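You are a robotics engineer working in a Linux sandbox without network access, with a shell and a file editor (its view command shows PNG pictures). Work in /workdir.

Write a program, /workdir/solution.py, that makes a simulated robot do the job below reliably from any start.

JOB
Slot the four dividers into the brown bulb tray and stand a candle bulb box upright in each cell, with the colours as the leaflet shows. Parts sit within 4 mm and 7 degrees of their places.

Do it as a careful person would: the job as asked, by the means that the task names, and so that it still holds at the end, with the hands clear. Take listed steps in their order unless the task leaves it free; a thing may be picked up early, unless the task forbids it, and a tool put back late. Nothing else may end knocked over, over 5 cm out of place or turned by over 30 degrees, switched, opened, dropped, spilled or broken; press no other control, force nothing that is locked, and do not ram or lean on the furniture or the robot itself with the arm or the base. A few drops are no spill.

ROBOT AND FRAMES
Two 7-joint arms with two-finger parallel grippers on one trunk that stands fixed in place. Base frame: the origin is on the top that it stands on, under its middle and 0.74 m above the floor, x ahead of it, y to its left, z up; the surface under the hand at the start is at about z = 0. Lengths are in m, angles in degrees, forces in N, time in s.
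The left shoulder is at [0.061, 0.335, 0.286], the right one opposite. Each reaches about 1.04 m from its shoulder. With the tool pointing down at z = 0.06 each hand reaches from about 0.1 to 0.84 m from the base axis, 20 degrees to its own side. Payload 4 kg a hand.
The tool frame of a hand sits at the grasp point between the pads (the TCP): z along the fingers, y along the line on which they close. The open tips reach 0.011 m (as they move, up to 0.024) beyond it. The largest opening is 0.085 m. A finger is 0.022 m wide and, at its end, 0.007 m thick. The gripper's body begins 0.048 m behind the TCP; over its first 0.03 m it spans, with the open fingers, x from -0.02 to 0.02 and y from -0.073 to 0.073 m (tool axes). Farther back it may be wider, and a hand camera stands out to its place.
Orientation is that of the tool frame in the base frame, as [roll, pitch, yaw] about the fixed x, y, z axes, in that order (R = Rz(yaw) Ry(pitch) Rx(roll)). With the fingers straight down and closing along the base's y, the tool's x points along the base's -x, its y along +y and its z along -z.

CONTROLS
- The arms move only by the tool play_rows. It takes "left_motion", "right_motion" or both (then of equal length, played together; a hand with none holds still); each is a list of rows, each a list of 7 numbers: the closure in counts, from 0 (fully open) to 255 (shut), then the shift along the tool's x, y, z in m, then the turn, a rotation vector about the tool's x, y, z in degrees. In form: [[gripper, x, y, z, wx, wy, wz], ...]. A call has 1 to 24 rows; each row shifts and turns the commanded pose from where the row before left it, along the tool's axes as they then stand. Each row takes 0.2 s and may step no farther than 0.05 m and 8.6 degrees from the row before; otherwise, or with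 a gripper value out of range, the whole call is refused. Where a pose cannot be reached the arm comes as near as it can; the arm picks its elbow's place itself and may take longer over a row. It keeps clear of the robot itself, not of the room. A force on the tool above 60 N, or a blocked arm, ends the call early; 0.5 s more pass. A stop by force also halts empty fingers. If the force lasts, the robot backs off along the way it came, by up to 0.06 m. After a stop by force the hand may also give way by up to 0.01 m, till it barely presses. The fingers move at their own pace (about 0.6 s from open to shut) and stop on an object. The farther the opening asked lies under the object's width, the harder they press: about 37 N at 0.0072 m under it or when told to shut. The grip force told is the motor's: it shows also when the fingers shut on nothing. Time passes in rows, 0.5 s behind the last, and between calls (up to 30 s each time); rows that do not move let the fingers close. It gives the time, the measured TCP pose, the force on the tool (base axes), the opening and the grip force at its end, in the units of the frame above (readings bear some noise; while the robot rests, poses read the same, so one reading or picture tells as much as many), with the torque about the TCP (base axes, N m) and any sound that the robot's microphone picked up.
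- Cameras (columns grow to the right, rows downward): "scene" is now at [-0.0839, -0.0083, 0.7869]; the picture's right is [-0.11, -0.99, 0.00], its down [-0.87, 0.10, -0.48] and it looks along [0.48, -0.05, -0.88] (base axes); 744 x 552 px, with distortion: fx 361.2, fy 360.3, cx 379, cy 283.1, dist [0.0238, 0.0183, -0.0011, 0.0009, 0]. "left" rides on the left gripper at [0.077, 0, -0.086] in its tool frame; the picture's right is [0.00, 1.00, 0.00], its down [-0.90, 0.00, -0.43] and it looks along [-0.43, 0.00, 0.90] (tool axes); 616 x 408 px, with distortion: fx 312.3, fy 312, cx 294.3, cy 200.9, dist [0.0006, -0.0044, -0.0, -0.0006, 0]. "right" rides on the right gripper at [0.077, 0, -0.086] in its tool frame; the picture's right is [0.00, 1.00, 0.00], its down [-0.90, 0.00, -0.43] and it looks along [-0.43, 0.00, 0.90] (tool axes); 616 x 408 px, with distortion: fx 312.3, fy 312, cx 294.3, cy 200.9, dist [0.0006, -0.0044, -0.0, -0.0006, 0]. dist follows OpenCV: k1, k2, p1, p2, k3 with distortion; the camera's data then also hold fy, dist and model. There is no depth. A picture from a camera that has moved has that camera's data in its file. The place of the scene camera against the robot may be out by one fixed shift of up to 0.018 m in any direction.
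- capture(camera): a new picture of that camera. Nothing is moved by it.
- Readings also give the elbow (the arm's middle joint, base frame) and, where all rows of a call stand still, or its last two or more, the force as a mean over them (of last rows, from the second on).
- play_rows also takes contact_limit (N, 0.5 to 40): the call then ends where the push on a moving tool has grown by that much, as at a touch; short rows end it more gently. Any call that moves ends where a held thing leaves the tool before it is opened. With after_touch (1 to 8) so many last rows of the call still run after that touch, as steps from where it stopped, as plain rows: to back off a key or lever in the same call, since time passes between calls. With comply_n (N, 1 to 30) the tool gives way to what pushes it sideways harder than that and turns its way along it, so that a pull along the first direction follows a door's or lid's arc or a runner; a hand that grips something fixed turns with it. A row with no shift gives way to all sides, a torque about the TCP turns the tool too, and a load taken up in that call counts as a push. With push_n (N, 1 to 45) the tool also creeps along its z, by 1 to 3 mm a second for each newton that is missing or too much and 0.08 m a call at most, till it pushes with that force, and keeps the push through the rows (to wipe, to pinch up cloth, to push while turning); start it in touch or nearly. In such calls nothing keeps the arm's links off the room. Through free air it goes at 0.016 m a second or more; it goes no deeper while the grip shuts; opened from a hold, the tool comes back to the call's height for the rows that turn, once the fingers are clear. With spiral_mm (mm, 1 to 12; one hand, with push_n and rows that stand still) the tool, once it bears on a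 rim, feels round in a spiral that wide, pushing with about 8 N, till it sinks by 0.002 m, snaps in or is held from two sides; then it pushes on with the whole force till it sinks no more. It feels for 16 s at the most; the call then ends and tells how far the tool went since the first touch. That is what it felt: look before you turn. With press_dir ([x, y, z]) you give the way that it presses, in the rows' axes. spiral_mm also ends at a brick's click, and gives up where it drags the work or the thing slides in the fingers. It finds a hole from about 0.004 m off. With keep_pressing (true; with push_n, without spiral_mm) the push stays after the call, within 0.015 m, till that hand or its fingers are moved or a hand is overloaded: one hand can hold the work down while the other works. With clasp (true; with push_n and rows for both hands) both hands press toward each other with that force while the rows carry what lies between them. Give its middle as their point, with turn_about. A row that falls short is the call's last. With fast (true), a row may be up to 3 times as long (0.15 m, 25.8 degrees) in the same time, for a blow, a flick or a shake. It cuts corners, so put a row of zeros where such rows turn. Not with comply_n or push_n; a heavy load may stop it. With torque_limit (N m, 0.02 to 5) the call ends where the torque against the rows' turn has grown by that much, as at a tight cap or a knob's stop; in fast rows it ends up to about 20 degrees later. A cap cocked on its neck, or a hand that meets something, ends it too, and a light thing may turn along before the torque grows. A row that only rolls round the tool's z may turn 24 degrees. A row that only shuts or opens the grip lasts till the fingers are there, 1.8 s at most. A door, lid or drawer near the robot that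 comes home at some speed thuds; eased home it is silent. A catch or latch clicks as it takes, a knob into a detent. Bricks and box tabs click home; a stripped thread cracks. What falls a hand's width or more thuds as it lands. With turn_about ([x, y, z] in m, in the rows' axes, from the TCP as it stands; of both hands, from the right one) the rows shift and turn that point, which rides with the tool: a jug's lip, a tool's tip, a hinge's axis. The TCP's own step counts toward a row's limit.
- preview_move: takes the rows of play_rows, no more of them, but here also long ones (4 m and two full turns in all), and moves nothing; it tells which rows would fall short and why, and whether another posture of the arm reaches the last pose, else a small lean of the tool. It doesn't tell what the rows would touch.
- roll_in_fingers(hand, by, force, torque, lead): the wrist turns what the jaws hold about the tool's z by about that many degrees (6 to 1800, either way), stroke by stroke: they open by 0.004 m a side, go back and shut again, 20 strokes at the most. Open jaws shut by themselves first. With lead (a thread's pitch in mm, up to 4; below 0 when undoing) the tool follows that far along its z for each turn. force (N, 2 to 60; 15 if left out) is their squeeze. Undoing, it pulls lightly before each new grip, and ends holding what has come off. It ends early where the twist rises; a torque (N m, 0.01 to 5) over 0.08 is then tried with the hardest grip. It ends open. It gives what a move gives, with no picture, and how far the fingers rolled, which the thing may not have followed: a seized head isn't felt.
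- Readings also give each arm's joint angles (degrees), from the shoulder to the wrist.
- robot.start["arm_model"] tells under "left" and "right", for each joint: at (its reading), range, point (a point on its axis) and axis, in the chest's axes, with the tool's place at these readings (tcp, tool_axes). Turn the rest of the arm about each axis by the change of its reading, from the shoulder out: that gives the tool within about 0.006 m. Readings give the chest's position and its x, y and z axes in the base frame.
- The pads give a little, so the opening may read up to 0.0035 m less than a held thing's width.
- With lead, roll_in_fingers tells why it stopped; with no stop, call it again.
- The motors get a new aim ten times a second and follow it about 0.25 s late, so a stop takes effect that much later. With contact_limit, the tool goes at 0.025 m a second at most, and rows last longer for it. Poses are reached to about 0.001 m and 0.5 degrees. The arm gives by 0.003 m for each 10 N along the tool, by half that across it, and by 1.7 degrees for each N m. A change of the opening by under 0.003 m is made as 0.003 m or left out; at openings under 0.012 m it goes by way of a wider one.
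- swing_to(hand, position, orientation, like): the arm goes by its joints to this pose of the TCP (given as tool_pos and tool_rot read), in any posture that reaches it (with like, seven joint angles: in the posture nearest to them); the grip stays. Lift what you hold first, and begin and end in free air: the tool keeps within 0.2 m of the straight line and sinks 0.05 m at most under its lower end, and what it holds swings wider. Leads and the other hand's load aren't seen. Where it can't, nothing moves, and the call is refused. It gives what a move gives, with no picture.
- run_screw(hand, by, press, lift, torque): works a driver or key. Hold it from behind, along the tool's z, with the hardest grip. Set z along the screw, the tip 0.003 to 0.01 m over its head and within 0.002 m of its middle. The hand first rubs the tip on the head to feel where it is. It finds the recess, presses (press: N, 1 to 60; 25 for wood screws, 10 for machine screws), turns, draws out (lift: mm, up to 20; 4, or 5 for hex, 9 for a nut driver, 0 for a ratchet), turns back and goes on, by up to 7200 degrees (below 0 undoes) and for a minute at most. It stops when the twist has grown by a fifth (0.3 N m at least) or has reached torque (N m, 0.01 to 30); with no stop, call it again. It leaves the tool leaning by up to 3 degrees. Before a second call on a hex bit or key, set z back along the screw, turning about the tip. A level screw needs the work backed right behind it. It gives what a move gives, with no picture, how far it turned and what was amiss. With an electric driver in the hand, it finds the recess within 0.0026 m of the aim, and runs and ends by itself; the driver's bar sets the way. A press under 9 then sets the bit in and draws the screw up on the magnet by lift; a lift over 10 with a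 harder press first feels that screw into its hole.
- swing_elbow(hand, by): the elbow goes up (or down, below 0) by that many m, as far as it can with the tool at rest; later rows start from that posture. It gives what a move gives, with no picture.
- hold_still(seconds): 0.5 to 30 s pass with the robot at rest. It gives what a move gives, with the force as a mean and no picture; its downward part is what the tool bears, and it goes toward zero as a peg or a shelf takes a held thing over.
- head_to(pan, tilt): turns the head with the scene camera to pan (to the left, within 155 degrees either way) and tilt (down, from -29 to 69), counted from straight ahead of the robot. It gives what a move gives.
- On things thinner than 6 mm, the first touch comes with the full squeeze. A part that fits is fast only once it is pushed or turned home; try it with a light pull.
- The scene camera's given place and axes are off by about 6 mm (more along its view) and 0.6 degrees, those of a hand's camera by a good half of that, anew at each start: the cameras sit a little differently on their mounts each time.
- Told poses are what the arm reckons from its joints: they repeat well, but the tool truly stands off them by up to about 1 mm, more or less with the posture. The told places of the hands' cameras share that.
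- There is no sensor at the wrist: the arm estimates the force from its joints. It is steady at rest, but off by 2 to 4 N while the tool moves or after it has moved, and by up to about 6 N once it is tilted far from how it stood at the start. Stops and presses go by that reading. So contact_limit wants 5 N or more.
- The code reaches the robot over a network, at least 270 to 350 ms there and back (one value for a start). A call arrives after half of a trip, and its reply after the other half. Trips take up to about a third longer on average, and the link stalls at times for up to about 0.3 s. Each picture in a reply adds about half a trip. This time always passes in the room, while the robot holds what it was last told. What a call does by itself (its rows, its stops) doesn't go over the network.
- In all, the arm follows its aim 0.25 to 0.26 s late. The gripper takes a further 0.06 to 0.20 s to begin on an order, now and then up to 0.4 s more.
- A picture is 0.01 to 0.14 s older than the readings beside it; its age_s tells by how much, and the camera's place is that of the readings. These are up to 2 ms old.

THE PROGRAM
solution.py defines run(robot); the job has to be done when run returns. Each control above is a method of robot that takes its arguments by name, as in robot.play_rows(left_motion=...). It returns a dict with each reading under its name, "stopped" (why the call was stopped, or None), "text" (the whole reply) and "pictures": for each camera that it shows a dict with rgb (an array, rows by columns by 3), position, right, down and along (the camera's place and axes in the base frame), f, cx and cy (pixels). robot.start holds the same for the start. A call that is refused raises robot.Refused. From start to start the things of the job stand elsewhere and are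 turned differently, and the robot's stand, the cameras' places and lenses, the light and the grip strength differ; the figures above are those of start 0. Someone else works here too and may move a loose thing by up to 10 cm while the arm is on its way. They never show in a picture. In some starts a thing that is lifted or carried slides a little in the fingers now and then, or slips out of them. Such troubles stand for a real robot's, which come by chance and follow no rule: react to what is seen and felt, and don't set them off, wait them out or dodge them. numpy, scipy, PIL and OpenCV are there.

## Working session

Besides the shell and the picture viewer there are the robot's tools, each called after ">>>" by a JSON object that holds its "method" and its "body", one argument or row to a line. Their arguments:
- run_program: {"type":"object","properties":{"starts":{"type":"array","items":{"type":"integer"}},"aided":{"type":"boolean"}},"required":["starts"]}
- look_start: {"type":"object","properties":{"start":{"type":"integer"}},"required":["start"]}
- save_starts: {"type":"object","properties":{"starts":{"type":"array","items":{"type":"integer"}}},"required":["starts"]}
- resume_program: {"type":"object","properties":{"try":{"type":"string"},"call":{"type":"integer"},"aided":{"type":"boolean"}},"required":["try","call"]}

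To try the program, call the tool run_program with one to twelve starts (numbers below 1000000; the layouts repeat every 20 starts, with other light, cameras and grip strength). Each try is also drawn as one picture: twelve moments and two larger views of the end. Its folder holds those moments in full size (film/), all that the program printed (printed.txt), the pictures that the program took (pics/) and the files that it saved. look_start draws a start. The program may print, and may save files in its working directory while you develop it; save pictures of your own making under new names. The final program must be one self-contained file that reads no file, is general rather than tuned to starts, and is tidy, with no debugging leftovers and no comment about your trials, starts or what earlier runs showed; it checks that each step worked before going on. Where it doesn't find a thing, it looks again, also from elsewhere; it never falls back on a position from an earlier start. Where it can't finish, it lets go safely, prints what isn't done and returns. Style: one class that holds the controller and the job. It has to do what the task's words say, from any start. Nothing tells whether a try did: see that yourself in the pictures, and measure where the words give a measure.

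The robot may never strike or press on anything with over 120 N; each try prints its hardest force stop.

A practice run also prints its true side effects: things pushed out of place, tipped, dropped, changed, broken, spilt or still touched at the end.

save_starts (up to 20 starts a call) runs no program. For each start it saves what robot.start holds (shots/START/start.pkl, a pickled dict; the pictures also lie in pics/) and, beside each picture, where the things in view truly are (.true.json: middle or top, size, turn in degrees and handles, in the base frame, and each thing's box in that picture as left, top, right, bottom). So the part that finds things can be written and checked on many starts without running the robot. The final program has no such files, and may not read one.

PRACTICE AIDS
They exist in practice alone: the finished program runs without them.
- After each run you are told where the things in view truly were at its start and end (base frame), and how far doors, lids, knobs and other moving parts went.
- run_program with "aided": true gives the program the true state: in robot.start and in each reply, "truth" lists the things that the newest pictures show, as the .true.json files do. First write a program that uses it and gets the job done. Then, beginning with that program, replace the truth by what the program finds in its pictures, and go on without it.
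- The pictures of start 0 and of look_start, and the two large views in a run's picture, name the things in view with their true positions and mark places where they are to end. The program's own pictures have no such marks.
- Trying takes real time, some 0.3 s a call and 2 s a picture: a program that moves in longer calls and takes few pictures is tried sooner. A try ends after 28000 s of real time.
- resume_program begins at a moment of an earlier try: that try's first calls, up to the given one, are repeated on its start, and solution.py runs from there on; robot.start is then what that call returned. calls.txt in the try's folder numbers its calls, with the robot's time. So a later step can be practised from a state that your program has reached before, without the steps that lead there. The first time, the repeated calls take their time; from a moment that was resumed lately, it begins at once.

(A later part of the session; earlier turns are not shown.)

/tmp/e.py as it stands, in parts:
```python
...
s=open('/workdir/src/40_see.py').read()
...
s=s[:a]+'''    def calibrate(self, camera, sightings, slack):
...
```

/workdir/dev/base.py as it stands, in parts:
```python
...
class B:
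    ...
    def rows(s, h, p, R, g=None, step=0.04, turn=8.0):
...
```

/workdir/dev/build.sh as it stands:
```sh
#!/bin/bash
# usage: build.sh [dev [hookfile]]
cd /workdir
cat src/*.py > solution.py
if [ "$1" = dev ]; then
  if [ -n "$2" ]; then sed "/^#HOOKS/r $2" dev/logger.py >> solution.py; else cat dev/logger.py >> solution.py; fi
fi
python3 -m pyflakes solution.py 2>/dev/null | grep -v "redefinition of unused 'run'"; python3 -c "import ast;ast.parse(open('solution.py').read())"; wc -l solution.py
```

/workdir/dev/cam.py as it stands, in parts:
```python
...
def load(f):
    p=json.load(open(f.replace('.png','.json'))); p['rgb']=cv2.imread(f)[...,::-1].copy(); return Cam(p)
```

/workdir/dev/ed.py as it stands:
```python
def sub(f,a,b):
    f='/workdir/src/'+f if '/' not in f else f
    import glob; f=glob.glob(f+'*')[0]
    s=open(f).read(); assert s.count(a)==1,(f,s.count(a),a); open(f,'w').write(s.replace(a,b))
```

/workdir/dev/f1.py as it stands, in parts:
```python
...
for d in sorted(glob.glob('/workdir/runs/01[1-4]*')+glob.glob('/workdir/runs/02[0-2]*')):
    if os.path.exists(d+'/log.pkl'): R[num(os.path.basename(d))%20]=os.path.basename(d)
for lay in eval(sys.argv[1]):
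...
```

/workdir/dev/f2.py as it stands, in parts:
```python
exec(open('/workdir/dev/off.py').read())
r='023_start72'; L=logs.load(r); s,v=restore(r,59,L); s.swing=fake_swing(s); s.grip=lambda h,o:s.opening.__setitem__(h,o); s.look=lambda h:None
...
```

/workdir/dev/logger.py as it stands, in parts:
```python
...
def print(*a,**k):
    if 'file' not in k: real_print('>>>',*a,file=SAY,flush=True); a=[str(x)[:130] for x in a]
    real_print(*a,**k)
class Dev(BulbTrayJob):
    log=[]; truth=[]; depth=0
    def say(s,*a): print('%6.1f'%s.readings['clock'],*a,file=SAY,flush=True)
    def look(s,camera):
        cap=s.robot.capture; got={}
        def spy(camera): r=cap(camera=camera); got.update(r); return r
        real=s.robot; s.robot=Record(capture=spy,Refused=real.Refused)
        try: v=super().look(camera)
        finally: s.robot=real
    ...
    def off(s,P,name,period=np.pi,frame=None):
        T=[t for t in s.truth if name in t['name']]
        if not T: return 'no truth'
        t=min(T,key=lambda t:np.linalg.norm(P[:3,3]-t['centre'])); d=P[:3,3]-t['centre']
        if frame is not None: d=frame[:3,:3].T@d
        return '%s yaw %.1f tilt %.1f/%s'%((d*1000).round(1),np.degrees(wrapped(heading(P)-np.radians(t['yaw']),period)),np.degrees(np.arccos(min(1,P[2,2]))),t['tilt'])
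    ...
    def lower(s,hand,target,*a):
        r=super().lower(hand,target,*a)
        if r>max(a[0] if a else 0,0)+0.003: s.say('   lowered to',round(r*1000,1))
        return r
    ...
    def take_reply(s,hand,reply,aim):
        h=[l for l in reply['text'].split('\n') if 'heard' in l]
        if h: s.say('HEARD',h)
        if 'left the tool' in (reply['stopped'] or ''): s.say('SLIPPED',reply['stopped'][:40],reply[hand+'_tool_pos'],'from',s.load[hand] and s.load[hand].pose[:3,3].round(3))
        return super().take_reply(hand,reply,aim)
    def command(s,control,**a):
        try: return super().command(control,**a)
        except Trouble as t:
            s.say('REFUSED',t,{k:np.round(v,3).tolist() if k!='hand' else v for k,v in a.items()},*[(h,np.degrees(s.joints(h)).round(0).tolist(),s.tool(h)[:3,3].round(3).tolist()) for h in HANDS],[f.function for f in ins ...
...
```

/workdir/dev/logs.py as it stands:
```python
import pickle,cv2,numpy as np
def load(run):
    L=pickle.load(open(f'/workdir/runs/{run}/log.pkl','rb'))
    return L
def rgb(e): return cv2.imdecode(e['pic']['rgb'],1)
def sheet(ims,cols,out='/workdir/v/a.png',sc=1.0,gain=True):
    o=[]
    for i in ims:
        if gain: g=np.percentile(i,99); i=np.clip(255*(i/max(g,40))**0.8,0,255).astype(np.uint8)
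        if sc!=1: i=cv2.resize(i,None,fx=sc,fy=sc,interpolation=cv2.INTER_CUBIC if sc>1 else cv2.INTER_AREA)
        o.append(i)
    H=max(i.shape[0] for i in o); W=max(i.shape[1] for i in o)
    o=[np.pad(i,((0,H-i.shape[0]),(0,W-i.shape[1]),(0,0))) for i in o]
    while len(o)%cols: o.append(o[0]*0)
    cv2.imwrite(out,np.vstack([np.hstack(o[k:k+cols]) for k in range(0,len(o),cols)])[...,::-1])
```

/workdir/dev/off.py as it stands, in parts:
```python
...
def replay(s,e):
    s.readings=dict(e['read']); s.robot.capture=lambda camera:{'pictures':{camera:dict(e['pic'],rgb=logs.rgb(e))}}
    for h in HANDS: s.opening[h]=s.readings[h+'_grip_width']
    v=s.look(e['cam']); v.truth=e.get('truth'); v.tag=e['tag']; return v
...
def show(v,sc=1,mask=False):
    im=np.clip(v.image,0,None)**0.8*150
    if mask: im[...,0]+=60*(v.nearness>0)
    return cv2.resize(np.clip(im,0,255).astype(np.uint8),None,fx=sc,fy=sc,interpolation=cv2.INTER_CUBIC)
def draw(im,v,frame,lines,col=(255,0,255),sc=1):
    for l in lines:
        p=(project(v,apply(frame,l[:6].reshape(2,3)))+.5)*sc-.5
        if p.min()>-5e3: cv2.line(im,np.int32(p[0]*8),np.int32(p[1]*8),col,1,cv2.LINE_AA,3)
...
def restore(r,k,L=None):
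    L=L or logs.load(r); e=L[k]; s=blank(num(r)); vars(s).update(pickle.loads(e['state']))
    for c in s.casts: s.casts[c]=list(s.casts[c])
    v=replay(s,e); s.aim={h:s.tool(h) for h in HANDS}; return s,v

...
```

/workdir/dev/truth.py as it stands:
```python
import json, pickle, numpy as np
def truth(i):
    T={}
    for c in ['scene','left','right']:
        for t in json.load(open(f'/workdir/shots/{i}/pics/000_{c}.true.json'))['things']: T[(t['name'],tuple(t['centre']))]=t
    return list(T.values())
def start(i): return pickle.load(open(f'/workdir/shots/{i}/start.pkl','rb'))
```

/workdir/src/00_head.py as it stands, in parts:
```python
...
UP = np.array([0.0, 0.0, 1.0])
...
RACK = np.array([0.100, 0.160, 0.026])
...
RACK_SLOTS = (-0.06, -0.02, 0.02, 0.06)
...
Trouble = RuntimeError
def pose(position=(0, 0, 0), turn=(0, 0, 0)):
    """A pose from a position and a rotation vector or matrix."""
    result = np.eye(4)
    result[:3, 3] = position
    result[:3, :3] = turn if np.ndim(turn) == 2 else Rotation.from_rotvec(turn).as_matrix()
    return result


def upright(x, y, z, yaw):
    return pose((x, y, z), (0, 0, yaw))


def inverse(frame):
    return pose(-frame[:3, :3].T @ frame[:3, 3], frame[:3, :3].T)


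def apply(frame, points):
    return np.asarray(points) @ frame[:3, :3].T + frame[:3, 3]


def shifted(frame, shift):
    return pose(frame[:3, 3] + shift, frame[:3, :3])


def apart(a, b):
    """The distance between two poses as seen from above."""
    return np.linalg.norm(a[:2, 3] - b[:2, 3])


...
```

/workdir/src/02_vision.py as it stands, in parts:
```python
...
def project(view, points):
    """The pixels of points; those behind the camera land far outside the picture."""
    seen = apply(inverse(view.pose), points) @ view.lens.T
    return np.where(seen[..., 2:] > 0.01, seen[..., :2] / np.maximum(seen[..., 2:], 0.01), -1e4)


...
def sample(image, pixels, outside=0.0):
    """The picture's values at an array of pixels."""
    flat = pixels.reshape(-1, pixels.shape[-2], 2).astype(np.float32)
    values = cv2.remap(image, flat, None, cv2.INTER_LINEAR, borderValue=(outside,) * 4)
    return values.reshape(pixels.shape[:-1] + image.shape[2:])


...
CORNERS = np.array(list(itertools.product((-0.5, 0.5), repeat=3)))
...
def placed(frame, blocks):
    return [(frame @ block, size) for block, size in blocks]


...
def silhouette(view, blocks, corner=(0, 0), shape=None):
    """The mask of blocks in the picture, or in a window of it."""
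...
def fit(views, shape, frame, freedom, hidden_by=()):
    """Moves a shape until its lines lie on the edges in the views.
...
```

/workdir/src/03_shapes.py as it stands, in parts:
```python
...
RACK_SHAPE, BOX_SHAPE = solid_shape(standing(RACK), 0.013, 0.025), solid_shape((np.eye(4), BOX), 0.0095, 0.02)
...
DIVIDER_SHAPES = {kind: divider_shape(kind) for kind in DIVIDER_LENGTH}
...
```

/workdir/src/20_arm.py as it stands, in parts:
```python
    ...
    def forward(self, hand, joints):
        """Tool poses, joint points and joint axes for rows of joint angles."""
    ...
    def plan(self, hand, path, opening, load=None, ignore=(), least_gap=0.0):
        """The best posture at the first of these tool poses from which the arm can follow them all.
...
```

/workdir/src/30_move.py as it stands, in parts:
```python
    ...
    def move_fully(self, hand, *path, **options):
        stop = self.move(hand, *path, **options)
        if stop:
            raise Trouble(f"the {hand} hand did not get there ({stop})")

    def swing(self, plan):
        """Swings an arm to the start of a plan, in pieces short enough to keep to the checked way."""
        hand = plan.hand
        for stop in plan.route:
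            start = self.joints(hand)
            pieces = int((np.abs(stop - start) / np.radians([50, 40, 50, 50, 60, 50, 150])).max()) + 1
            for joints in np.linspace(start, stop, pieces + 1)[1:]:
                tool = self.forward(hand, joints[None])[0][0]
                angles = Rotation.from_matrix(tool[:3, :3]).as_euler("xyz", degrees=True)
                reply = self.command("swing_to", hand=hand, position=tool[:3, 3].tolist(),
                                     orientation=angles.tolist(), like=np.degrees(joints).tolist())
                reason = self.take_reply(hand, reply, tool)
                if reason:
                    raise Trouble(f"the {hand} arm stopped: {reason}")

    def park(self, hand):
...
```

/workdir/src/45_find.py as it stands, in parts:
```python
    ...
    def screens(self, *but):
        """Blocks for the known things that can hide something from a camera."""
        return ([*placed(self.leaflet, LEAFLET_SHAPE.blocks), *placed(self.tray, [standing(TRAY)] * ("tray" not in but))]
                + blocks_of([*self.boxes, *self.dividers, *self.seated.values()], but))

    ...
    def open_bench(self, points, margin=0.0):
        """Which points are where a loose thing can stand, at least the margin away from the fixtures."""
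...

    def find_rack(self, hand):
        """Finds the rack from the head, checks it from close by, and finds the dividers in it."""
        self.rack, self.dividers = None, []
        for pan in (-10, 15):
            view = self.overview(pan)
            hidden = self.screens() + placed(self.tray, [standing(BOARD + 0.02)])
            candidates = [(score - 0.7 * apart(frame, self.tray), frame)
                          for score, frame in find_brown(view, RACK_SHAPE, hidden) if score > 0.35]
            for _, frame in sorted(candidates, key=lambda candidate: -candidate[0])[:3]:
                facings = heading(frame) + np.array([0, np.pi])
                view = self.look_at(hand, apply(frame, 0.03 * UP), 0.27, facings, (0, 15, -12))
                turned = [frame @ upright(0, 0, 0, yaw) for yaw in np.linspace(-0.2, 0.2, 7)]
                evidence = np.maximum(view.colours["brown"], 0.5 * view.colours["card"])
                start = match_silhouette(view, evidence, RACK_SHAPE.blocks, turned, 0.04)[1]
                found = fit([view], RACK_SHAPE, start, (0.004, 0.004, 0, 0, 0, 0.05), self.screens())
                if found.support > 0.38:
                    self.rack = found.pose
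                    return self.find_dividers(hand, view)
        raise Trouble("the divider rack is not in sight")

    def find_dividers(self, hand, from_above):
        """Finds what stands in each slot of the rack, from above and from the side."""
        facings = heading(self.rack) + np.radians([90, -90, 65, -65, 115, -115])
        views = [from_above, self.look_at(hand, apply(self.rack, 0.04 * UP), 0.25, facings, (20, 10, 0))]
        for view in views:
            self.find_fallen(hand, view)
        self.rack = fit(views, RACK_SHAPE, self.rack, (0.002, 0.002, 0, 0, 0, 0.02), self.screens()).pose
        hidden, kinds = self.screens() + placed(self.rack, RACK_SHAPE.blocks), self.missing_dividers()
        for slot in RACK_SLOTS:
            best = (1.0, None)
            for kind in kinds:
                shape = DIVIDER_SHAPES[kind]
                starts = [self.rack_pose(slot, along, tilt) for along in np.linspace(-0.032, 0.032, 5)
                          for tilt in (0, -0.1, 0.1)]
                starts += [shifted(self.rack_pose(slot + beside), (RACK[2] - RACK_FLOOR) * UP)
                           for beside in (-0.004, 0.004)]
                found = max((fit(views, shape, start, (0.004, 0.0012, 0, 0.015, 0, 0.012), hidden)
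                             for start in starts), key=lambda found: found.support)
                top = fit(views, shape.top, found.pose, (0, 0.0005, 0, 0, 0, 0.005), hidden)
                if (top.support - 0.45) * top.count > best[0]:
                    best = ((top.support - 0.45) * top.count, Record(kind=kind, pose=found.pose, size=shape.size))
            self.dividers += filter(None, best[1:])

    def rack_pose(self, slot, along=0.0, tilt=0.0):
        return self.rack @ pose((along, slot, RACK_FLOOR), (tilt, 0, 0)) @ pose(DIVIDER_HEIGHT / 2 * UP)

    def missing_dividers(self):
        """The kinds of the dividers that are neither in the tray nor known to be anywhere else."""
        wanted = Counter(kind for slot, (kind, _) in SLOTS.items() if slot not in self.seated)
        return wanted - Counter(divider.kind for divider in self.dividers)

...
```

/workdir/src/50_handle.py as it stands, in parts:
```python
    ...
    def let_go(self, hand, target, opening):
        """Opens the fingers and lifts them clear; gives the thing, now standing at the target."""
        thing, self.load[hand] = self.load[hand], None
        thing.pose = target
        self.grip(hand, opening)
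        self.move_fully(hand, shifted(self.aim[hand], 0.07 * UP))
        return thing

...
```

```bash
cd /workdir; grep -il "refus\|no way" runs/*/say.txt runs/*/printed.txt 2>/dev/null; python3 - <<'E'
exec(open('/workdir/dev/ed.py').read())
sub('30','''    def swing(self, plan):
        """Swings an arm to the start of a plan, in pieces short enough to keep to the checked way."""
        hand = plan.hand
        for stop in plan.route:
            start = self.joints(hand)
            pieces = int((np.abs(stop - start) / np.radians([50, 40, 50, 50, 60, 50, 150])).max()) + 1
            for joints in np.linspace(start, stop, pieces + 1)[1:]:
                tool = self.forward(hand, joints[None])[0][0]
                angles = Rotation.from_matrix(tool[:3, :3]).as_euler("xyz", degrees=True)
                reply = self.command("swing_to", hand=hand, position=tool[:3, 3].tolist(),
                                     orientation=angles.tolist(), like=np.degrees(joints).tolist())
                reason = self.take_reply(hand, reply, tool)
                if reason:
                    raise Trouble(f"the {hand} arm stopped: {reason}")
''','''    def swing_joints(self, hand, joints):
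        """Swings an arm to a posture; if that is refused, the tool goes the same way in rows."""
        way = self.forward(hand, np.linspace(self.joints(hand), joints, 9)[1:])[0]
        angles = Rotation.from_matrix(way[-1, :3, :3]).as_euler("xyz", degrees=True)
        try:
            reply = self.command("swing_to", hand=hand, position=way[-1, :3, 3].tolist(),
                                 orientation=angles.tolist(), like=np.degrees(joints).tolist())
        except Trouble:
            return self.move_fully(hand, *way)
        stop = self.take_reply(hand, reply, way[-1])
        if stop:
            raise Trouble(f"the {hand} arm stopped ({stop})")

    def swing(self, plan):
        """Swings an arm to the start of a plan, in pieces short enough to keep to the checked way."""
        for stop in plan.route:
            start = self.joints(plan.hand)
            pieces = int((np.abs(stop - start) / np.radians([50, 40, 50, 50, 60, 50, 150])).max()) + 1
            for joints in np.linspace(start, stop, pieces + 1)[1:]:
                self.swing_joints(plan.hand, joints)
''')
E
cat > dev/h_moved.py <<'E'
    rng=None; done=set()
    def rand(s):
        if Dev.rng is None: Dev.rng=np.random.default_rng(int(abs(s.tray[1,3])*1e7))
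        return Dev.rng
    def shift(s):
        r=s.rand(); a=r.uniform(0,6.3); return r.uniform(0.03,0.1)*np.array([np.cos(a),np.sin(a),0]),r.uniform(-0.5,0.5)
    def take_divider(s,kind,f):
        n=len(s.seated)
        if n==2 and 'rack' not in s.done and s.dividers:
            s.done.add('rack')
            for _ in range(200):
                d,a=s.shift(); new=shifted(s.rack,d)@upright(0,0,0,a/2)
                if s.open_bench(apply(new,CORNERS*RACK),0.01).all(): break
            T=new@inverse(s.rack); s.rack=new
            for x in s.dividers: x.pose=T@x.pose
            s.say('NOTE rack belief moved',d.round(3))
        return super().take_divider(kind,f)
    def take_box(s,boxes,depth):
        n=len(s.seated)
        if n not in s.done and n in (4,5,7,8,10,11):
            s.done.add(n); b=boxes[s.rand().integers(len(boxes))]
            for _ in range(200):
                d,a=s.shift(); new=shifted(b.pose,d)@upright(0,0,0,a)
                if s.open_bench(new[:3,3],0.03) and all(apart(new,o.pose)>0.07 for o in s.boxes if o is not b): break
            s.say('NOTE box belief moved',b.kind,b.pose[:2,3].round(3),'->',new[:2,3].round(3)); b.pose=new; boxes=[b]
        return super().take_box(boxes,depth)
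E
dev/build.sh dev dev/h_moved.py
```

```text
runs/023_start73/say.txt
runs/024_start73/say.txt
runs/002_start0/printed.txt
runs/023_start73/printed.txt
runs/024_start73/printed.txt
1862 solution.py
```

>>> {"method": "run_program", "body": {
  "starts": [74,75,76,77],
  "aided": true
}}

```text
start 74: the program ran to its end; ended at 816 s after 379 calls; force stops 0; side effects: none; picture: runs/025_start74/film.png
truly, at the start (base frame, m): long divider middle [0.3, 0.242, 0.039], turned -82.0 degrees; short divider middle [0.181, 0.226, 0.039], turned -82.0 degrees; short divider middle [0.221, 0.231, 0.039], turned -82.0 degrees; short divider middle [0.261, 0.237, 0.039], turned -82.0 degrees; green candle bulb box middle [0.267, -0.281, 0.05], turned 156.0 degrees; blue candle bulb box middle [0.428, -0.205, 0.05], turned -110.0 degrees; blue candle bulb box middle [0.17, 0.095, 0.05], turned -30.0 degrees; orange candle bulb box middle [0.164, -0.115, 0.05], turned 156.0 degrees; orange candle bulb box middle [0.205, -0.39, 0.05], turned 124.0 degrees; blue candle bulb box middle [0.213, -0.193, 0.05], turned 10.0 degrees; blue candle bulb box middle [0.591, -0.319, 0.05], turned -1.0 degrees; green candle bulb box middle [0.462, -0.072, 0.05], turned 172.0 degrees; grip shell middle [0.465, 0.474, 0.009], turned 0.0 degrees; black thumb nut middle [0.357, 0.481, 0.008], turned -90.0 degrees; brown bulb tray middle [0.34, -0.005, 0.04], turned -90.0 degrees; black thumb nut middle [0.357, 0.548, 0.008], turned -90.0 degrees
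truly, at the end (base frame, m): long divider middle [0.34, -0.005, 0.042], turned -90.0 degrees; short divider middle [0.34, -0.048, 0.042], turned 180.0 degrees; short divider middle [0.339, 0.038, 0.042], turned -1.0 degrees; short divider middle [0.34, -0.005, 0.042], turned -180.0 degrees; green candle bulb box middle [0.319, -0.071, 0.063], turned -180.0 degrees; blue candle bulb box middle [0.361, -0.026, 0.063], turned -90.0 degrees; blue candle bulb box middle [0.361, 0.018, 0.063], turned -90.0 degrees; orange candle bulb box middle [0.36, -0.071, 0.063], turned 90.0 degrees; orange candle bulb box middle [0.319, 0.061, 0.063], turned 90.0 degrees; blue candle bulb box middle [0.318, -0.027, 0.063], turned -1.0 degrees; blue candle bulb box middle [0.317, 0.017, 0.063], turned 90.0 degrees; green candle bulb box middle [0.361, 0.061, 0.063], turned -90.0 degrees; blue tape roll middle [0.262, 0.485, 0.024], turned -90.0 degrees; black thumb nut middle [0.357, 0.481, 0.008], turned -90.0 degrees; divider rack middle [0.24, 0.234, 0.013], turned -82.0 degrees; grip shell middle [0.465, 0.474, 0.009], turned 0.0 degrees
Trying again: the short divider is no longer where it was
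Trying again: the orange box is no longer where it was
Trying again: the blue box is no longer where it was
Trying again: the green box is no longer where it was
Trying again: the green box is no longer where it was
Trying again: the blue box is no longer where it was
Trying again: the orange box is no longer where it was
Done: the dividers and the boxes are in the tray.
cpu 49 pictures 96 clock 816.0

start 75: the program ran to its end; ended at 830 s after 370 calls; force stops 0; side effects: none; picture: runs/025_start75/film.png
truly, at the start (base frame, m): long divider middle [0.494, 0.216, 0.039], turned -79.0 degrees; short divider middle [0.377, 0.192, 0.039], turned -79.0 degrees; short divider middle [0.416, 0.2, 0.039], turned -79.0 degrees; short divider middle [0.455, 0.208, 0.039], turned -79.0 degrees; green candle bulb box middle [0.304, -0.236, 0.05], turned 137.0 degrees; blue candle bulb box middle [0.326, -0.485, 0.05], turned -46.0 degrees; blue candle bulb box middle [0.361, -0.306, 0.05], turned -140.0 degrees; orange candle bulb box middle [0.221, 0.008, 0.05], turned 35.0 degrees; orange candle bulb box middle [0.151, -0.257, 0.05], turned 119.0 degrees; blue candle bulb box middle [0.412, -0.4, 0.05], turned -105.0 degrees; blue candle bulb box middle [0.382, -0.235, 0.05], turned -13.0 degrees; green candle bulb box middle [0.194, -0.362, 0.05], turned -27.0 degrees; bulb tray leaflet middle [0.603, -0.118, 0.133], turned -87.0 degrees; brown bulb tray middle [0.34, -0.055, 0.04], turned -90.0 degrees; divider rack middle [0.435, 0.204, 0.013], turned -79.0 degrees
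truly, at the end (base frame, m): long divider middle [0.339, -0.055, 0.042], turned -90.0 degrees; short divider middle [0.34, -0.055, 0.042], turned 179.0 degrees; short divider middle [0.34, -0.011, 0.042], turned 179.0 degrees; short divider middle [0.34, -0.099, 0.042], turned 180.0 degrees; green candle bulb box middle [0.361, 0.011, 0.063], turned 90.0 degrees; blue candle bulb box middle [0.361, -0.033, 0.063], turned 89.0 degrees; blue candle bulb box middle [0.318, -0.076, 0.063], turned -90.0 degrees; orange candle bulb box middle [0.361, -0.121, 0.063], turned 0.0 degrees; orange candle bulb box middle [0.318, 0.012, 0.063], turned 90.0 degrees; blue candle bulb box middle [0.36, -0.078, 0.063], turned 0.0 degrees; blue candle bulb box middle [0.318, -0.033, 0.063], turned 90.0 degrees; green candle bulb box middle [0.318, -0.121, 0.063], turned -90.0 degrees; blue tape roll middle [0.262, 0.435, 0.024], turned -90.0 degrees; black thumb nut middle [0.357, 0.431, 0.008], turned -90.0 degrees; black thumb nut middle [0.357, 0.498, 0.008], turned -90.0 degrees; grip shell middle [0.465, 0.424, 0.009], turned 0.0 degrees
Trying again: the short divider is no longer where it was
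Trying again: the orange box is no longer where it was
Trying again: the blue box is no longer where it was
Trying again: the green box is no longer where it was
Trying again: the green box is no longer where it was
Trying again: the blue box is no longer where it was
Trying again: the orange box is no longer where it was
Done: the dividers and the boxes are in the tray.
cpu 49 pictures 93 clock 829.5

start 76: the program ran to its end; ended at 930 s after 427 calls; force stops 0; side effects: none; picture: runs/025_start76/film.png
truly, at the start (base frame, m): long divider middle [0.349, 0.294, 0.039], turned -62.0 degrees; short divider middle [0.243, 0.237, 0.039], turned -62.0 degrees; short divider middle [0.279, 0.256, 0.039], turned -62.0 degrees; short divider middle [0.314, 0.275, 0.039], turned -62.0 degrees; green candle bulb box middle [0.337, -0.183, 0.05], turned 93.0 degrees; blue candle bulb box middle [0.249, 0.143, 0.05], turned -32.0 degrees; blue candle bulb box middle [0.207, 0.001, 0.05], turned -118.0 degrees; orange candle bulb box middle [0.353, -0.296, 0.05], turned -11.0 degrees; orange candle bulb box middle [0.461, -0.283, 0.05], turned 105.0 degrees; blue candle bulb box middle [0.471, -0.411, 0.05], turned -120.0 degrees; blue candle bulb box middle [0.242, -0.402, 0.05], turned 7.0 degrees; green candle bulb box middle [0.133, -0.227, 0.05], turned -101.0 degrees; bulb tray leaflet middle [0.562, 0.01, 0.133], turned -86.0 degrees; divider rack middle [0.296, 0.265, 0.013], turned -62.0 degrees; brown bulb tray middle [0.34, -0.005, 0.04], turned -90.0 degrees; grip shell middle [0.465, 0.474, 0.009], turned 0.0 degrees
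truly, at the end (base frame, m): long divider middle [0.34, -0.005, 0.042], turned -90.0 degrees; short divider middle [0.339, -0.048, 0.042], turned 180.0 degrees; short divider middle [0.339, 0.038, 0.042], turned 179.0 degrees; short divider middle [0.339, -0.006, 0.042], turned 180.0 degrees; green candle bulb box middle [0.36, 0.06, 0.063], turned 90.0 degrees; blue candle bulb box middle [0.36, 0.016, 0.063], turned -90.0 degrees; blue candle bulb box middle [0.317, 0.016, 0.063], turned 180.0 degrees; orange candle bulb box middle [0.36, -0.071, 0.063], turned 0.0 degrees; orange candle bulb box middle [0.318, 0.061, 0.063], turned -179.0 degrees; blue candle bulb box middle [0.36, -0.027, 0.063], turned 0.0 degrees; blue candle bulb box middle [0.319, -0.027, 0.063], turned -1.0 degrees; green candle bulb box middle [0.319, -0.071, 0.063], turned -180.0 degrees; blue tape roll middle [0.262, 0.485, 0.024], turned -90.0 degrees; black thumb nut middle [0.357, 0.481, 0.008], turned -90.0 degrees; divider rack middle [0.296, 0.265, 0.013], turned -62.0 degrees; grip shell middle [0.465, 0.474, 0.009], turned 0.0 degrees
Trying again: the short divider is no longer where it was
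Trying again: the short divider does not go in
Trying again: the orange box is no longer where it was
Trying again: the blue box is no longer where it was
Trying again: the green box is no longer where it was
Trying again: the green box is no longer where it was
Trying again: the blue box is no longer where it was
Trying again: the orange box is no longer where it was
Done: the dividers and the boxes are in the tray.
cpu 50 pictures 102 clock 930.3

start 77: the program ran to its end; ended at 872 s after 400 calls; force stops 0; side effects: none; picture: runs/025_start77/film.png
truly, at the start (base frame, m): long divider middle [0.42, 0.186, 0.039], turned -76.0 degrees; short divider middle [0.304, 0.157, 0.039], turned -76.0 degrees; short divider middle [0.343, 0.166, 0.039], turned -76.0 degrees; short divider middle [0.381, 0.176, 0.039], turned -76.0 degrees; green candle bulb box middle [0.376, -0.473, 0.05], turned -136.0 degrees; blue candle bulb box middle [0.139, -0.391, 0.05], turned 21.0 degrees; blue candle bulb box middle [0.269, -0.279, 0.05], turned 99.0 degrees; orange candle bulb box middle [0.367, -0.266, 0.05], turned -17.0 degrees; orange candle bulb box middle [0.128, -0.158, 0.05], turned -166.0 degrees; blue candle bulb box middle [0.591, -0.351, 0.05], turned 19.0 degrees; blue candle bulb box middle [0.455, -0.074, 0.05], turned -104.0 degrees; green candle bulb box middle [0.421, -0.396, 0.05], turned 178.0 degrees; divider rack middle [0.362, 0.171, 0.013], turned -76.0 degrees; bulb tray leaflet middle [0.602, -0.087, 0.133], turned -91.0 degrees; brown bulb tray middle [0.34, -0.105, 0.04], turned -90.0 degrees; grip shell middle [0.465, 0.374, 0.009], turned 0.0 degrees
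truly, at the end (base frame, m): long divider middle [0.34, -0.105, 0.042], turned -90.0 degrees; short divider middle [0.34, -0.105, 0.042], turned 180.0 degrees; short divider middle [0.34, -0.062, 0.042], turned 179.0 degrees; short divider middle [0.339, -0.149, 0.042], turned 180.0 degrees; green candle bulb box middle [0.361, -0.04, 0.063], turned -90.0 degrees; blue candle bulb box middle [0.318, -0.128, 0.063], turned 0.0 degrees; blue candle bulb box middle [0.36, -0.083, 0.063], turned 0.0 degrees; orange candle bulb box middle [0.36, -0.171, 0.063], turned 0.0 degrees; orange candle bulb box middle [0.319, -0.039, 0.063], turned 180.0 degrees; blue candle bulb box middle [0.317, -0.084, 0.063], turned 90.0 degrees; blue candle bulb box middle [0.36, -0.127, 0.063], turned 179.0 degrees; green candle bulb box middle [0.318, -0.171, 0.063], turned -90.0 degrees; blue tape roll middle [0.262, 0.385, 0.024], turned -90.0 degrees; black thumb nut middle [0.357, 0.381, 0.008], turned -90.0 degrees; black thumb nut middle [0.357, 0.448, 0.008], turned -90.0 degrees; tape hub middle [0.258, 0.505, 0.02], turned -90.0 degrees
Trying again: the short divider is no longer where it was
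Trying again: the orange box is no longer where it was
Trying again: the blue box is no longer where it was
Trying again: the green box is no longer where it was
Trying again: the green box is no longer where it was
Trying again: the blue box is no longer where it was
Trying again: the orange box is no longer where it was
Done: the dividers and the boxes are in the tray.
cpu 50 pictures 99 clock 872.0
```

```bash
cd /workdir; grep -v "cal " runs/025_start76/say.txt | sed -n '/NOTE rack/,/NOTE box/p' | cut -c1-220; grep -h "BLOCKED\|PRESS\|STRAIGHTEN\|HEARD\|SLIPPED\|REFUSED\| stop " runs/025*/say.txt | cut -c1-200
```

```text
 199.1 NOTE rack belief moved [-0.01 -0.06  0.  ]
 208.4  pick left short [0.27 0.2 ] lean 0 gap 0.003 [43.7 -8.4 -0.1] yaw -5.8 tilt 0.7/0 F 0.0 # 26
>>> Trying again: the short divider is no longer where it was
 233.5    tray [-0.7 -0.1 -0. ] yaw 0.1 tilt 0.0/0 
 233.5    check long divider [-0.4 -0.2] [ 0.3 -0.1 -0. ] yaw -89.9 tilt 0.0/0
 248.1 rack [-0.1  0.7  0. ] yaw -0.1 tilt 0.0/0 [('short', '[8.8 0.2 0. ] yaw -0.2 tilt 0.1/0'), ('short', '[0.1 0.4 0. ] yaw 0.2 tilt 0.4/0')]
 267.4  pick left short [0.28 0.26] lean 0 gap 0.014 [ 0.1 -0.7  0. ] yaw 0.0 tilt 0.0/0 F 38.1 # 34
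 274.0    tray [-0.6 -0.4 -0. ] yaw 0.0 tilt 0.0/0  card [ 0.4  0.2 -0.3] yaw -0.1 tilt 0.0/0
 300.8  pick left short [0.25 0.23] lean 15 gap 0.022 [ 8.5 -0.6 -2.3] yaw -0.1 tilt 0.0/0 F 38.2 # 37
 305.0    tray [-0.6 -0.3 -0. ] yaw 0.3 tilt 0.0/0  card [9.3 0.6 0.4] yaw -0.0 tilt 0.3/1
 309.0    lowered to 56.8
 313.3    lowered to 55.5
 317.4    lowered to 56.6
 321.7    lowered to 54.9
 326.1    lowered to 54.7
 330.5    lowered to 53.5
 334.8    lowered to 53.8
>>> Trying again: the short divider does not go in
 349.1    lowered to 3.4
 375.1    tray [-1.   0.5 -0. ] yaw 0.2 tilt 0.0/0 
 375.1    check long divider [-0.6 -0. ] [-0.   0.5 -0. ] yaw -89.8 tilt 0.0/0
 389.5 rack [-0.4  0.6  0. ] yaw -0.1 tilt 0.0/0 [('short', '[ 0.2 -0.1 -0. ] yaw 0.0 tilt 0.5/0')]
 407.3  pick left short [0.31 0.29] lean 0 gap 0.020 [ 0.2 -0.6  0. ] yaw -0.2 tilt 0.0/0 F 37.5 # 46
 412.1    tray [-0.7  0.8 -0. ] yaw 0.1 tilt 0.0/0  card [ 0.7 -0.2  0.2] yaw -0.8 tilt 0.1/0
 430.8    tray [-0.8  0.7 -0. ] yaw 0.1 tilt 0.0/0 
 430.8    check middle divider [-0.3 -0. ] [ 0.2  0.7 -0. ] yaw 0.1 tilt 0.0/0
 430.8    check left divider [-0.3 -0.2] [ 0.1  0.7 -0. ] yaw 0.1 tilt 0.0/0
 430.8    check right divider [-0.6  0.1] [-0.7 -0.3 -0. ] yaw 0.1 tilt 0.0/0
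 430.8 NOTE box belief moved orange [ 0.35 -0.3 ] -> [ 0.33 -0.26]
```

```bash
cd /workdir; cat > dev/f3.py <<'E'
exec(open('/workdir/dev/off.py').read())
r='025_start76'; L=logs.load(r)
for k in range(26,40): print(k,L[k]['cam'],L[k]['tag'])
ks=[k for k in range(28,36) if L[k]['tag'].startswith(('find_rack','find_dividers')) and L[k]['cam']!='scene']
s,v1=restore(r,ks[-1],L); v0=replay(s,L[ks[-2]]); s2,_=restore(r,ks[-1]+1,L)
ims=[]
for v in (v0,v1):
    im=show(v,2)
    for d in s2.dividers: draw(im,v,d.pose,DIVIDER_SHAPES[d.kind].lines,sc=2)
    c=np.int32(project(v,s2.rack[:3,3]+0.03*UP)*2); ims.append(im[max(c[1]-250,0):max(c[1]-250,0)+500,max(c[0]-300,0):max(c[0]-300,0)+600])
cv2.imwrite('/workdir/v/f3.png',np.hstack(ims)[...,::-1])
hidden=s.screens()+placed(s2.rack,RACK_SHAPE.blocks); s.rack=s2.rack
for slot in RACK_SLOTS[:2]+RACK_SLOTS[2:]:
    o=[]
    for along in np.linspace(-0.032,0.032,9):
        f=fit([v0,v1],DIVIDER_SHAPES['short'],s.rack_pose(slot,along),(0.004, 0.0012, 0, 0.015, 0, 0.012),hidden); o.append('%.1f:%.2f/%d'%(apply(inverse(s.rack),f.pose[:3,3])[0]*1000,f.support,f.count))
    print(slot,*o)
print([apply(inverse(s.rack),t['centre']).round(4) for t in v1.truth if 'short' in t['name']])
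E
python3 dev/f3.py
```

```text
26 left pick_up pick_up take_divider
27 scene work
28 left tray_views check_seated
29 left tray_views check_seated
30 scene find_rack take_divider
31 left find_rack take_divider
32 left find_dividers find_dividers
33 left pick_up pick_up take_divider
34 left pick_up pick_up take_divider
35 left slot_divider fit_dividers
36 left pick_up pick_up take_divider
37 left pick_up pick_up take_divider
38 left slot_divider fit_dividers
39 scene work
-0.06 -37.2:0.19/58 -28.0:0.27/56 -20.8:0.26/56 0.4:0.50/54 0.4:0.50/54 9.4:0.52/58 9.4:0.52/58 21.3:0.30/46 31.2:0.24/45
-0.02 -39.3:0.29/56 -22.4:0.33/52 -22.5:0.33/52 0.3:0.64/46 0.3:0.64/46 0.4:0.64/46 9.4:0.56/48 21.7:0.37/46 40.0:0.31/45
0.02 -32.4:0.18/54 -26.9:0.16/52 -19.9:0.16/48 -7.8:0.18/46 0.1:0.22/46 9.4:0.42/47 9.4:0.42/48 25.1:0.18/46 35.9:0.21/43
0.06 -37.1:0.12/54 -29.3:0.10/54 -18.3:0.06/56 -12.0:0.06/54 1.6:0.08/54 9.4:0.25/58 9.4:0.29/58 19.0:0.10/54 25.9:0.08/53
[array([ 0.  , -0.06,  0.04]), array([ 0.  , -0.02,  0.04]), array([ 0.26, -0.09,  0.04])]
```

View /workdir/v/f3.png

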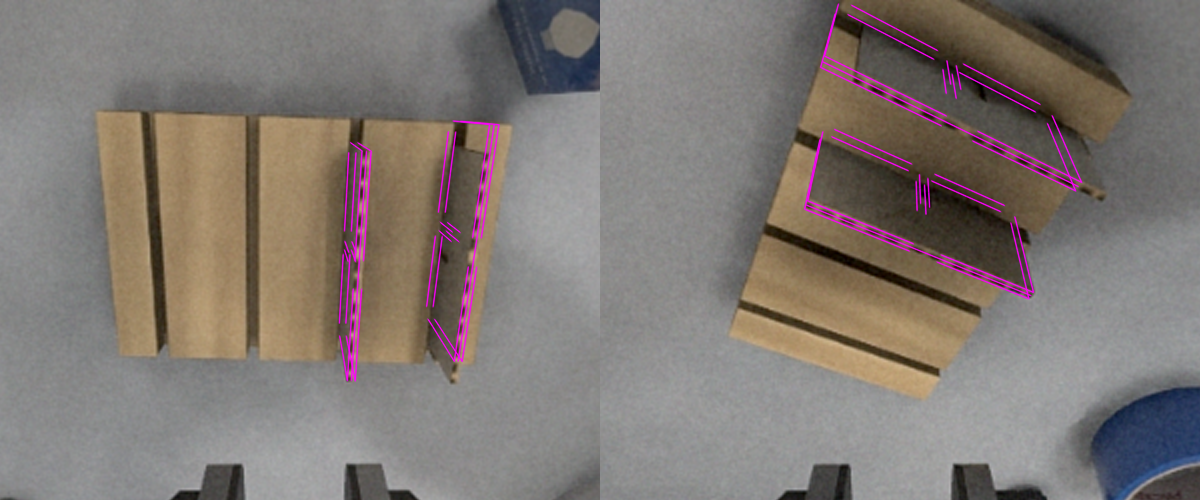

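```bash
cd /workdir; cat > dev/f4.py <<'E'
exec(open('/workdir/dev/off.py').read())
import os
out=[]
runs=[os.path.basename(d) for d in sorted(glob.glob('/workdir/runs/0*')) if os.path.exists(d+'/log.pkl') and int(os.path.basename(d)[:3])>=11][int(sys.argv[1])::2]
for r in runs:
    try: L=logs.load(r)
    except Exception: continue
    for k,e in enumerate(L):
        if not (e['tag'].startswith('find_dividers') and L[k-1]['tag'].startswith('find_rack') and e['cam']!='scene' and 'state' in e): continue
        try: s,v1=restore(r,k,L); v0=replay(s,L[k-1])
        except Exception as x: continue
        V=[v0,v1]; s.dividers=[]
        s.rack=fit(V,RACK_SHAPE,s.rack,(0.002,0.002,0,0,0,0.02),s.screens()).pose
        hidden=s.screens()+placed(s.rack,RACK_SHAPE.blocks)
        rim=[cv2.morphologyEx(silhouette(v,placed(s.rack,RACK_SHAPE.blocks)),cv2.MORPH_GRADIENT,np.ones((5,5),np.uint8)).astype(np.float32) for v in V]
        for t in v1.truth:
            if ' divider' not in t['name'] or t['tilt']>12: continue
            p=apply(inverse(s.rack),t['centre'])
            if abs(p[1])>0.07 or abs(p[0])>0.05 or p[2]>0.045: continue
            slot=min(RACK_SLOTS,key=lambda y:abs(y-p[1])); shape=DIVIDER_SHAPES[t['name'].split()[0]]; C=[]
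            for along in np.linspace(-0.032,0.032,5):
                for tilt in (0,-0.1,0.1):
                    f=fit(V,shape,s.rack_pose(slot,along,tilt),(0.004,0.0012,0,0.015,0,0.012),hidden)
                    if not f.parts: continue
                    w=np.concatenate([q.weights for q in f.parts]); on=np.concatenate([sample(rim[q.view is v1],q.pixels[None])[0] for q in f.parts])
                    C.append((apply(inverse(s.rack),f.pose[:3,3])[0],f.support,(w*(1-on)).mean(),(w*(1-on)).sum()/max((1-on).sum(),1)))
            out.append((r,k,t['name'][:5],p[0],np.array(C)))
pickle.dump(out,open('/workdir/v/f4_%s.pkl'%sys.argv[1],'wb')); print(len(out))
E
(OMP_NUM_THREADS=1 timeout 560 python3 dev/f4.py 0 &) ; OMP_NUM_THREADS=1 timeout 560 python3 dev/f4.py 1; sleep 8; cat > dev/f5.py <<'E'
import pickle,numpy as np
D=pickle.load(open('/workdir/v/f4_0.pkl','rb'))+pickle.load(open('/workdir/v/f4_1.pkl','rb'))
print(len(D),'off-centre',sorted(round(d[3]*1000) for d in D if abs(d[3])>0.003))
for name,f in (('plain',lambda C:C[:,1]),('prior',lambda C:C[:,1]+0.06*(np.abs(C[:,0])<0.003)),('mask0',lambda C:C[:,2]),('maskn',lambda C:C[:,3])):
    m=[]
    for r,k,n,p,C in D:
        sc=f(C); good=np.abs(C[:,0]-p)<0.003
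        m.append(((sc[good].max() if good.any() else -1)-(sc[~good].max() if (~good).any() else 0),r,k,n,round(p*1000)))
    m.sort(); print(name,[('%.2f'%a,*b) for a,*b in m[:6]],np.percentile([a[0] for a in m],[2,5,10,50]).round(2))
E
python3 dev/f5.py
```

```text
253
254
507 off-centre [-14, -10, -8, -8, -7, -7, -5, -5, -5, -4, -4, 4, 6, 7]
plain [('-1.59', '012_start7', 17, 'short', 3), ('-1.59', '012_start3', 26, 'short', -3), ('-1.59', '012_start3', 18, 'short', -3), ('-1.55', '012_start3', 22, 'short', -3), ('-1.54', '012_start3', 26, 'short', -5), ('-1.53', '012_start3', 18, 'short', -5)] [-0.01  0.05  0.07  0.12]
prior [('-1.65', '012_start7', 17, 'short', 3), ('-1.65', '012_start3', 26, 'short', -3), ('-1.65', '012_start3', 18, 'short', -3), ('-1.61', '012_start3', 22, 'short', -3), ('-1.60', '012_start3', 26, 'short', -5), ('-1.59', '012_start3', 18, 'short', -5)] [-0.    0.11  0.13  0.18]
mask0 [('-1.54', '012_start3', 26, 'short', -3), ('-1.53', '012_start7', 17, 'short', 3), ('-1.53', '012_start3', 18, 'short', -3), ('-1.51', '012_start3', 22, 'short', -3), ('-1.48', '012_start3', 26, 'short', -5), ('-1.48', '012_start3', 18, 'short', -5)] [-0.02  0.08  0.09  0.18]
maskn [('-1.60', '012_start3', 26, 'short', -3), ('-1.59', '012_start3', 18, 'short', -3), ('-1.57', '012_start7', 17, 'short', 3), ('-1.56', '012_start3', 22, 'short', -3), ('-1.54', '012_start3', 18, 'short', -5), ('-1.54', '012_start3', 26, 'short', -5)] [-0.01  0.08  0.09  0.17]
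```

```bash
cd /workdir; cat > dev/f5.py <<'E'
import pickle,numpy as np,collections
D=pickle.load(open('/workdir/v/f4_0.pkl','rb'))+pickle.load(open('/workdir/v/f4_1.pkl','rb'))
print([(r,k,n,round(p*1000,1),round(C[C[:,1].argmax(),0]*1000,1),round(C[:,1].max(),2)) for r,k,n,p,C in D if abs(C[C[:,1].argmax(),0]-p)>0.0025])
D=[d for d in D if not d[0].startswith('012')]
for name,f in (('plain',lambda C:C[:,1]),('prior',lambda C:C[:,1]+0.06*(np.abs(C[:,0])<0.003)),('lin',lambda C:C[:,1]-5*np.minimum(np.abs(C[:,0]),0.012)),('mask0',lambda C:C[:,2]),('maskn',lambda C:C[:,3])):
    m=[]
    for r,k,n,p,C in D:
        sc=f(C); good=np.abs(C[:,0]-p)<0.004
        m.append(((sc[good].max() if good.any() else -1)-(sc[~good].max() if (~good).any() else 0),r,k,n,round(p*1000)))
    m.sort(); print(name,[('%.2f'%a,*b) for a,*b in m[:7]],np.percentile([a[0] for a in m],[2,5,10,50]).round(2))
E
python3 dev/f5.py
```

```text
[('012_start3', 18, 'short', np.float64(-4.7), np.float64(-0.2), np.float64(0.53)), ('012_start3', 18, 'short', np.float64(-2.9), np.float64(0.5), np.float64(0.59)), ('012_start3', 22, 'short', np.float64(-4.5), np.float64(-0.0), np.float64(0.5)), ('012_start3', 22, 'short', np.float64(-2.7), np.float64(0.7), np.float64(0.55)), ('012_start3', 26, 'short', np.float64(-4.6), np.float64(-0.2), np.float64(0.54)), ('012_start3', 26, 'short', np.float64(-2.8), np.float64(0.2), np.float64(0.59)), ('012_start3', 30, 'short', np.float64(-4.4), np.float64(0.2), np.float64(0.52)), ('012_start3', 30, 'short', np.float64(-2.6), np.float64(0.6), np.float64(0.57)), ('012_start3', 34, 'short', np.float64(-4.3), np.float64(0.2), np.float64(0.53)), ('012_start3', 34, 'short', np.float64(-2.5), np.float64(0.6), np.float64(0.57)), ('012_start7', 17, 'short', np.float64(2.9), np.float64(-0.6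), np.float64(0.59)), ('012_start7', 86, 'short', np.float64(7.0), np.float64(9.7), np.float64(0.52)), ('025_start76', 32, 'short', np.float64(0.6), np.float64(9.4), np.float64(0.52))]
plain [('-0.02', '025_start76', 32, 'short', 1), ('0.02', '022_start67', 50, 'short', 0), ('0.03', '020_start62', 23, 'short', 0), ('0.03', '020_start61', 42, 'short', 0), ('0.04', '022_start67', 44, 'short', 0), ('0.04', '020_start61', 42, 'short', 0), ('0.04', '020_start67', 30, 'short', 2)] [0.05 0.06 0.08 0.13]
prior [('0.04', '025_start76', 32, 'short', 1), ('0.08', '022_start67', 50, 'short', 0), ('0.09', '020_start62', 23, 'short', 0), ('0.09', '020_start61', 42, 'short', 0), ('0.10', '022_start67', 44, 'short', 0), ('0.10', '020_start61', 42, 'short', 0), ('0.10', '020_start67', 30, 'short', 2)] [0.11 0.12 0.14 0.18]
lin [('0.02', '025_start76', 32, 'short', 1), ('0.07', '022_start67', 50, 'short', 0), ('0.07', '020_start62', 23, 'short', 0), ('0.08', '020_start61', 42, 'short', 0), ('0.09', '022_start67', 44, 'short', 0), ('0.09', '020_start61', 42, 'short', 0), ('0.09', '020_start67', 30, 'short', 2)] [0.09 0.11 0.13 0.17]
mask0 [('-0.00', '011_start9', 56, 'short', -10), ('0.06', '017_start42', 22, 'long ', 0), ('0.06', '022_start66', 34, 'short', 0), ('0.06', '013_start23', 17, 'long ', 0), ('0.07', '014_start55', 17, 'long ', 0), ('0.07', '020_start66', 17, 'short', 0), ('0.07', '017_start46', 30, 'short', 0)] [0.08 0.08 0.1  0.18]
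maskn [('0.03', '022_start67', 50, 'short', 0), ('0.04', '024_start73', 46, 'short', 0), ('0.05', '020_start61', 42, 'short', 0), ('0.05', '023_start67', 41, 'short', 1), ('0.06', '020_start61', 52, 'short', 0), ('0.06', '022_start67', 44, 'short', 0), ('0.06', '017_start42', 22, 'long ', 0)] [0.07 0.09 0.1  0.17]
```

```bash
cd /workdir; python3 - <<'E'
exec(open('/workdir/dev/ed.py').read())
sub('45','''                found = max((fit(views, shape, start, (0.004, 0.0012, 0, 0.015, 0, 0.012), hidden)
                             for start in starts), key=lambda found: found.support)
''','''                found = max((fit(views, shape, start, (0.004, 0.0012, 0, 0.015, 0, 0.012), hidden)
                             for start in starts), key=plausibility)
''')
sub('45','''self.missing_dividers()
        for slot in RACK_SLOTS:
''','''self.missing_dividers()

        def plausibility(found):
            """The rack's edges can pass for a divider's ends, so a centred fit gets a head start."""
            return found.support + 0.06 * (abs(apply(inverse(self.rack), found.pose[:3, 3])[0]) < 0.003)

        for slot in RACK_SLOTS:
''')
E
cat > dev/h_proud.py <<'E'
    done=set()
    def insert_divider(s,hand,target,short):
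        n=len(s.seated)
        if n in (0,2) and n not in s.done:
            s.done.add(n); tilt=(0.12,0.2)[n>0]*(1 if int(abs(s.tray[1,3])*1e6)%2 else -1)
            t=target@pose((0,0,(0.014,0.022)[n>0]),(0,tilt,0))
            s.move_fully(hand,shifted(t@inverse(s.load[hand].in_hand),0.075*UP)); s.say('NOTE proud divider',s.lower(hand,t,0.0))
            return s.let_go(hand,target,0.014)
        return super().insert_divider(hand,target,short)
    def box_rise(s,views,cell):
        e=super().box_rise(views,cell)
        if cell in ((0,1),(1,1)) and cell not in s.done: s.done.add(cell); s.say('NOTE fake proud',cell); return 0.01
        return e
    def divider_rise(s,views,slot):
        e=super().divider_rise(views,slot)
        if slot not in s.done and e is not None:
            s.done.add(slot); s.say('   true',[(t['centre'][2],t['tilt']) for t in s.truth if ' divider' in t['name'] and abs(t['centre'][1]-s.tray[1,3])<0.09 and abs(t['centre'][0]-s.tray[0,3])<0.03],e.round(4))
            if e.max()<0.003 and slot in('long divider','left divider'): s.say('NOTE fake proud',slot); return np.array([0.0,0.006])
        return e
E
sed -i 's/^class Dev(BulbTrayJob):/class Dev0(BulbTrayJob):/; s/^#HOOKS/class Dev(Dev0):\n    pass\n#HOOKS/' dev/logger.py; dev/build.sh dev dev/h_proud.py
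```

```text
1862 solution.py
```

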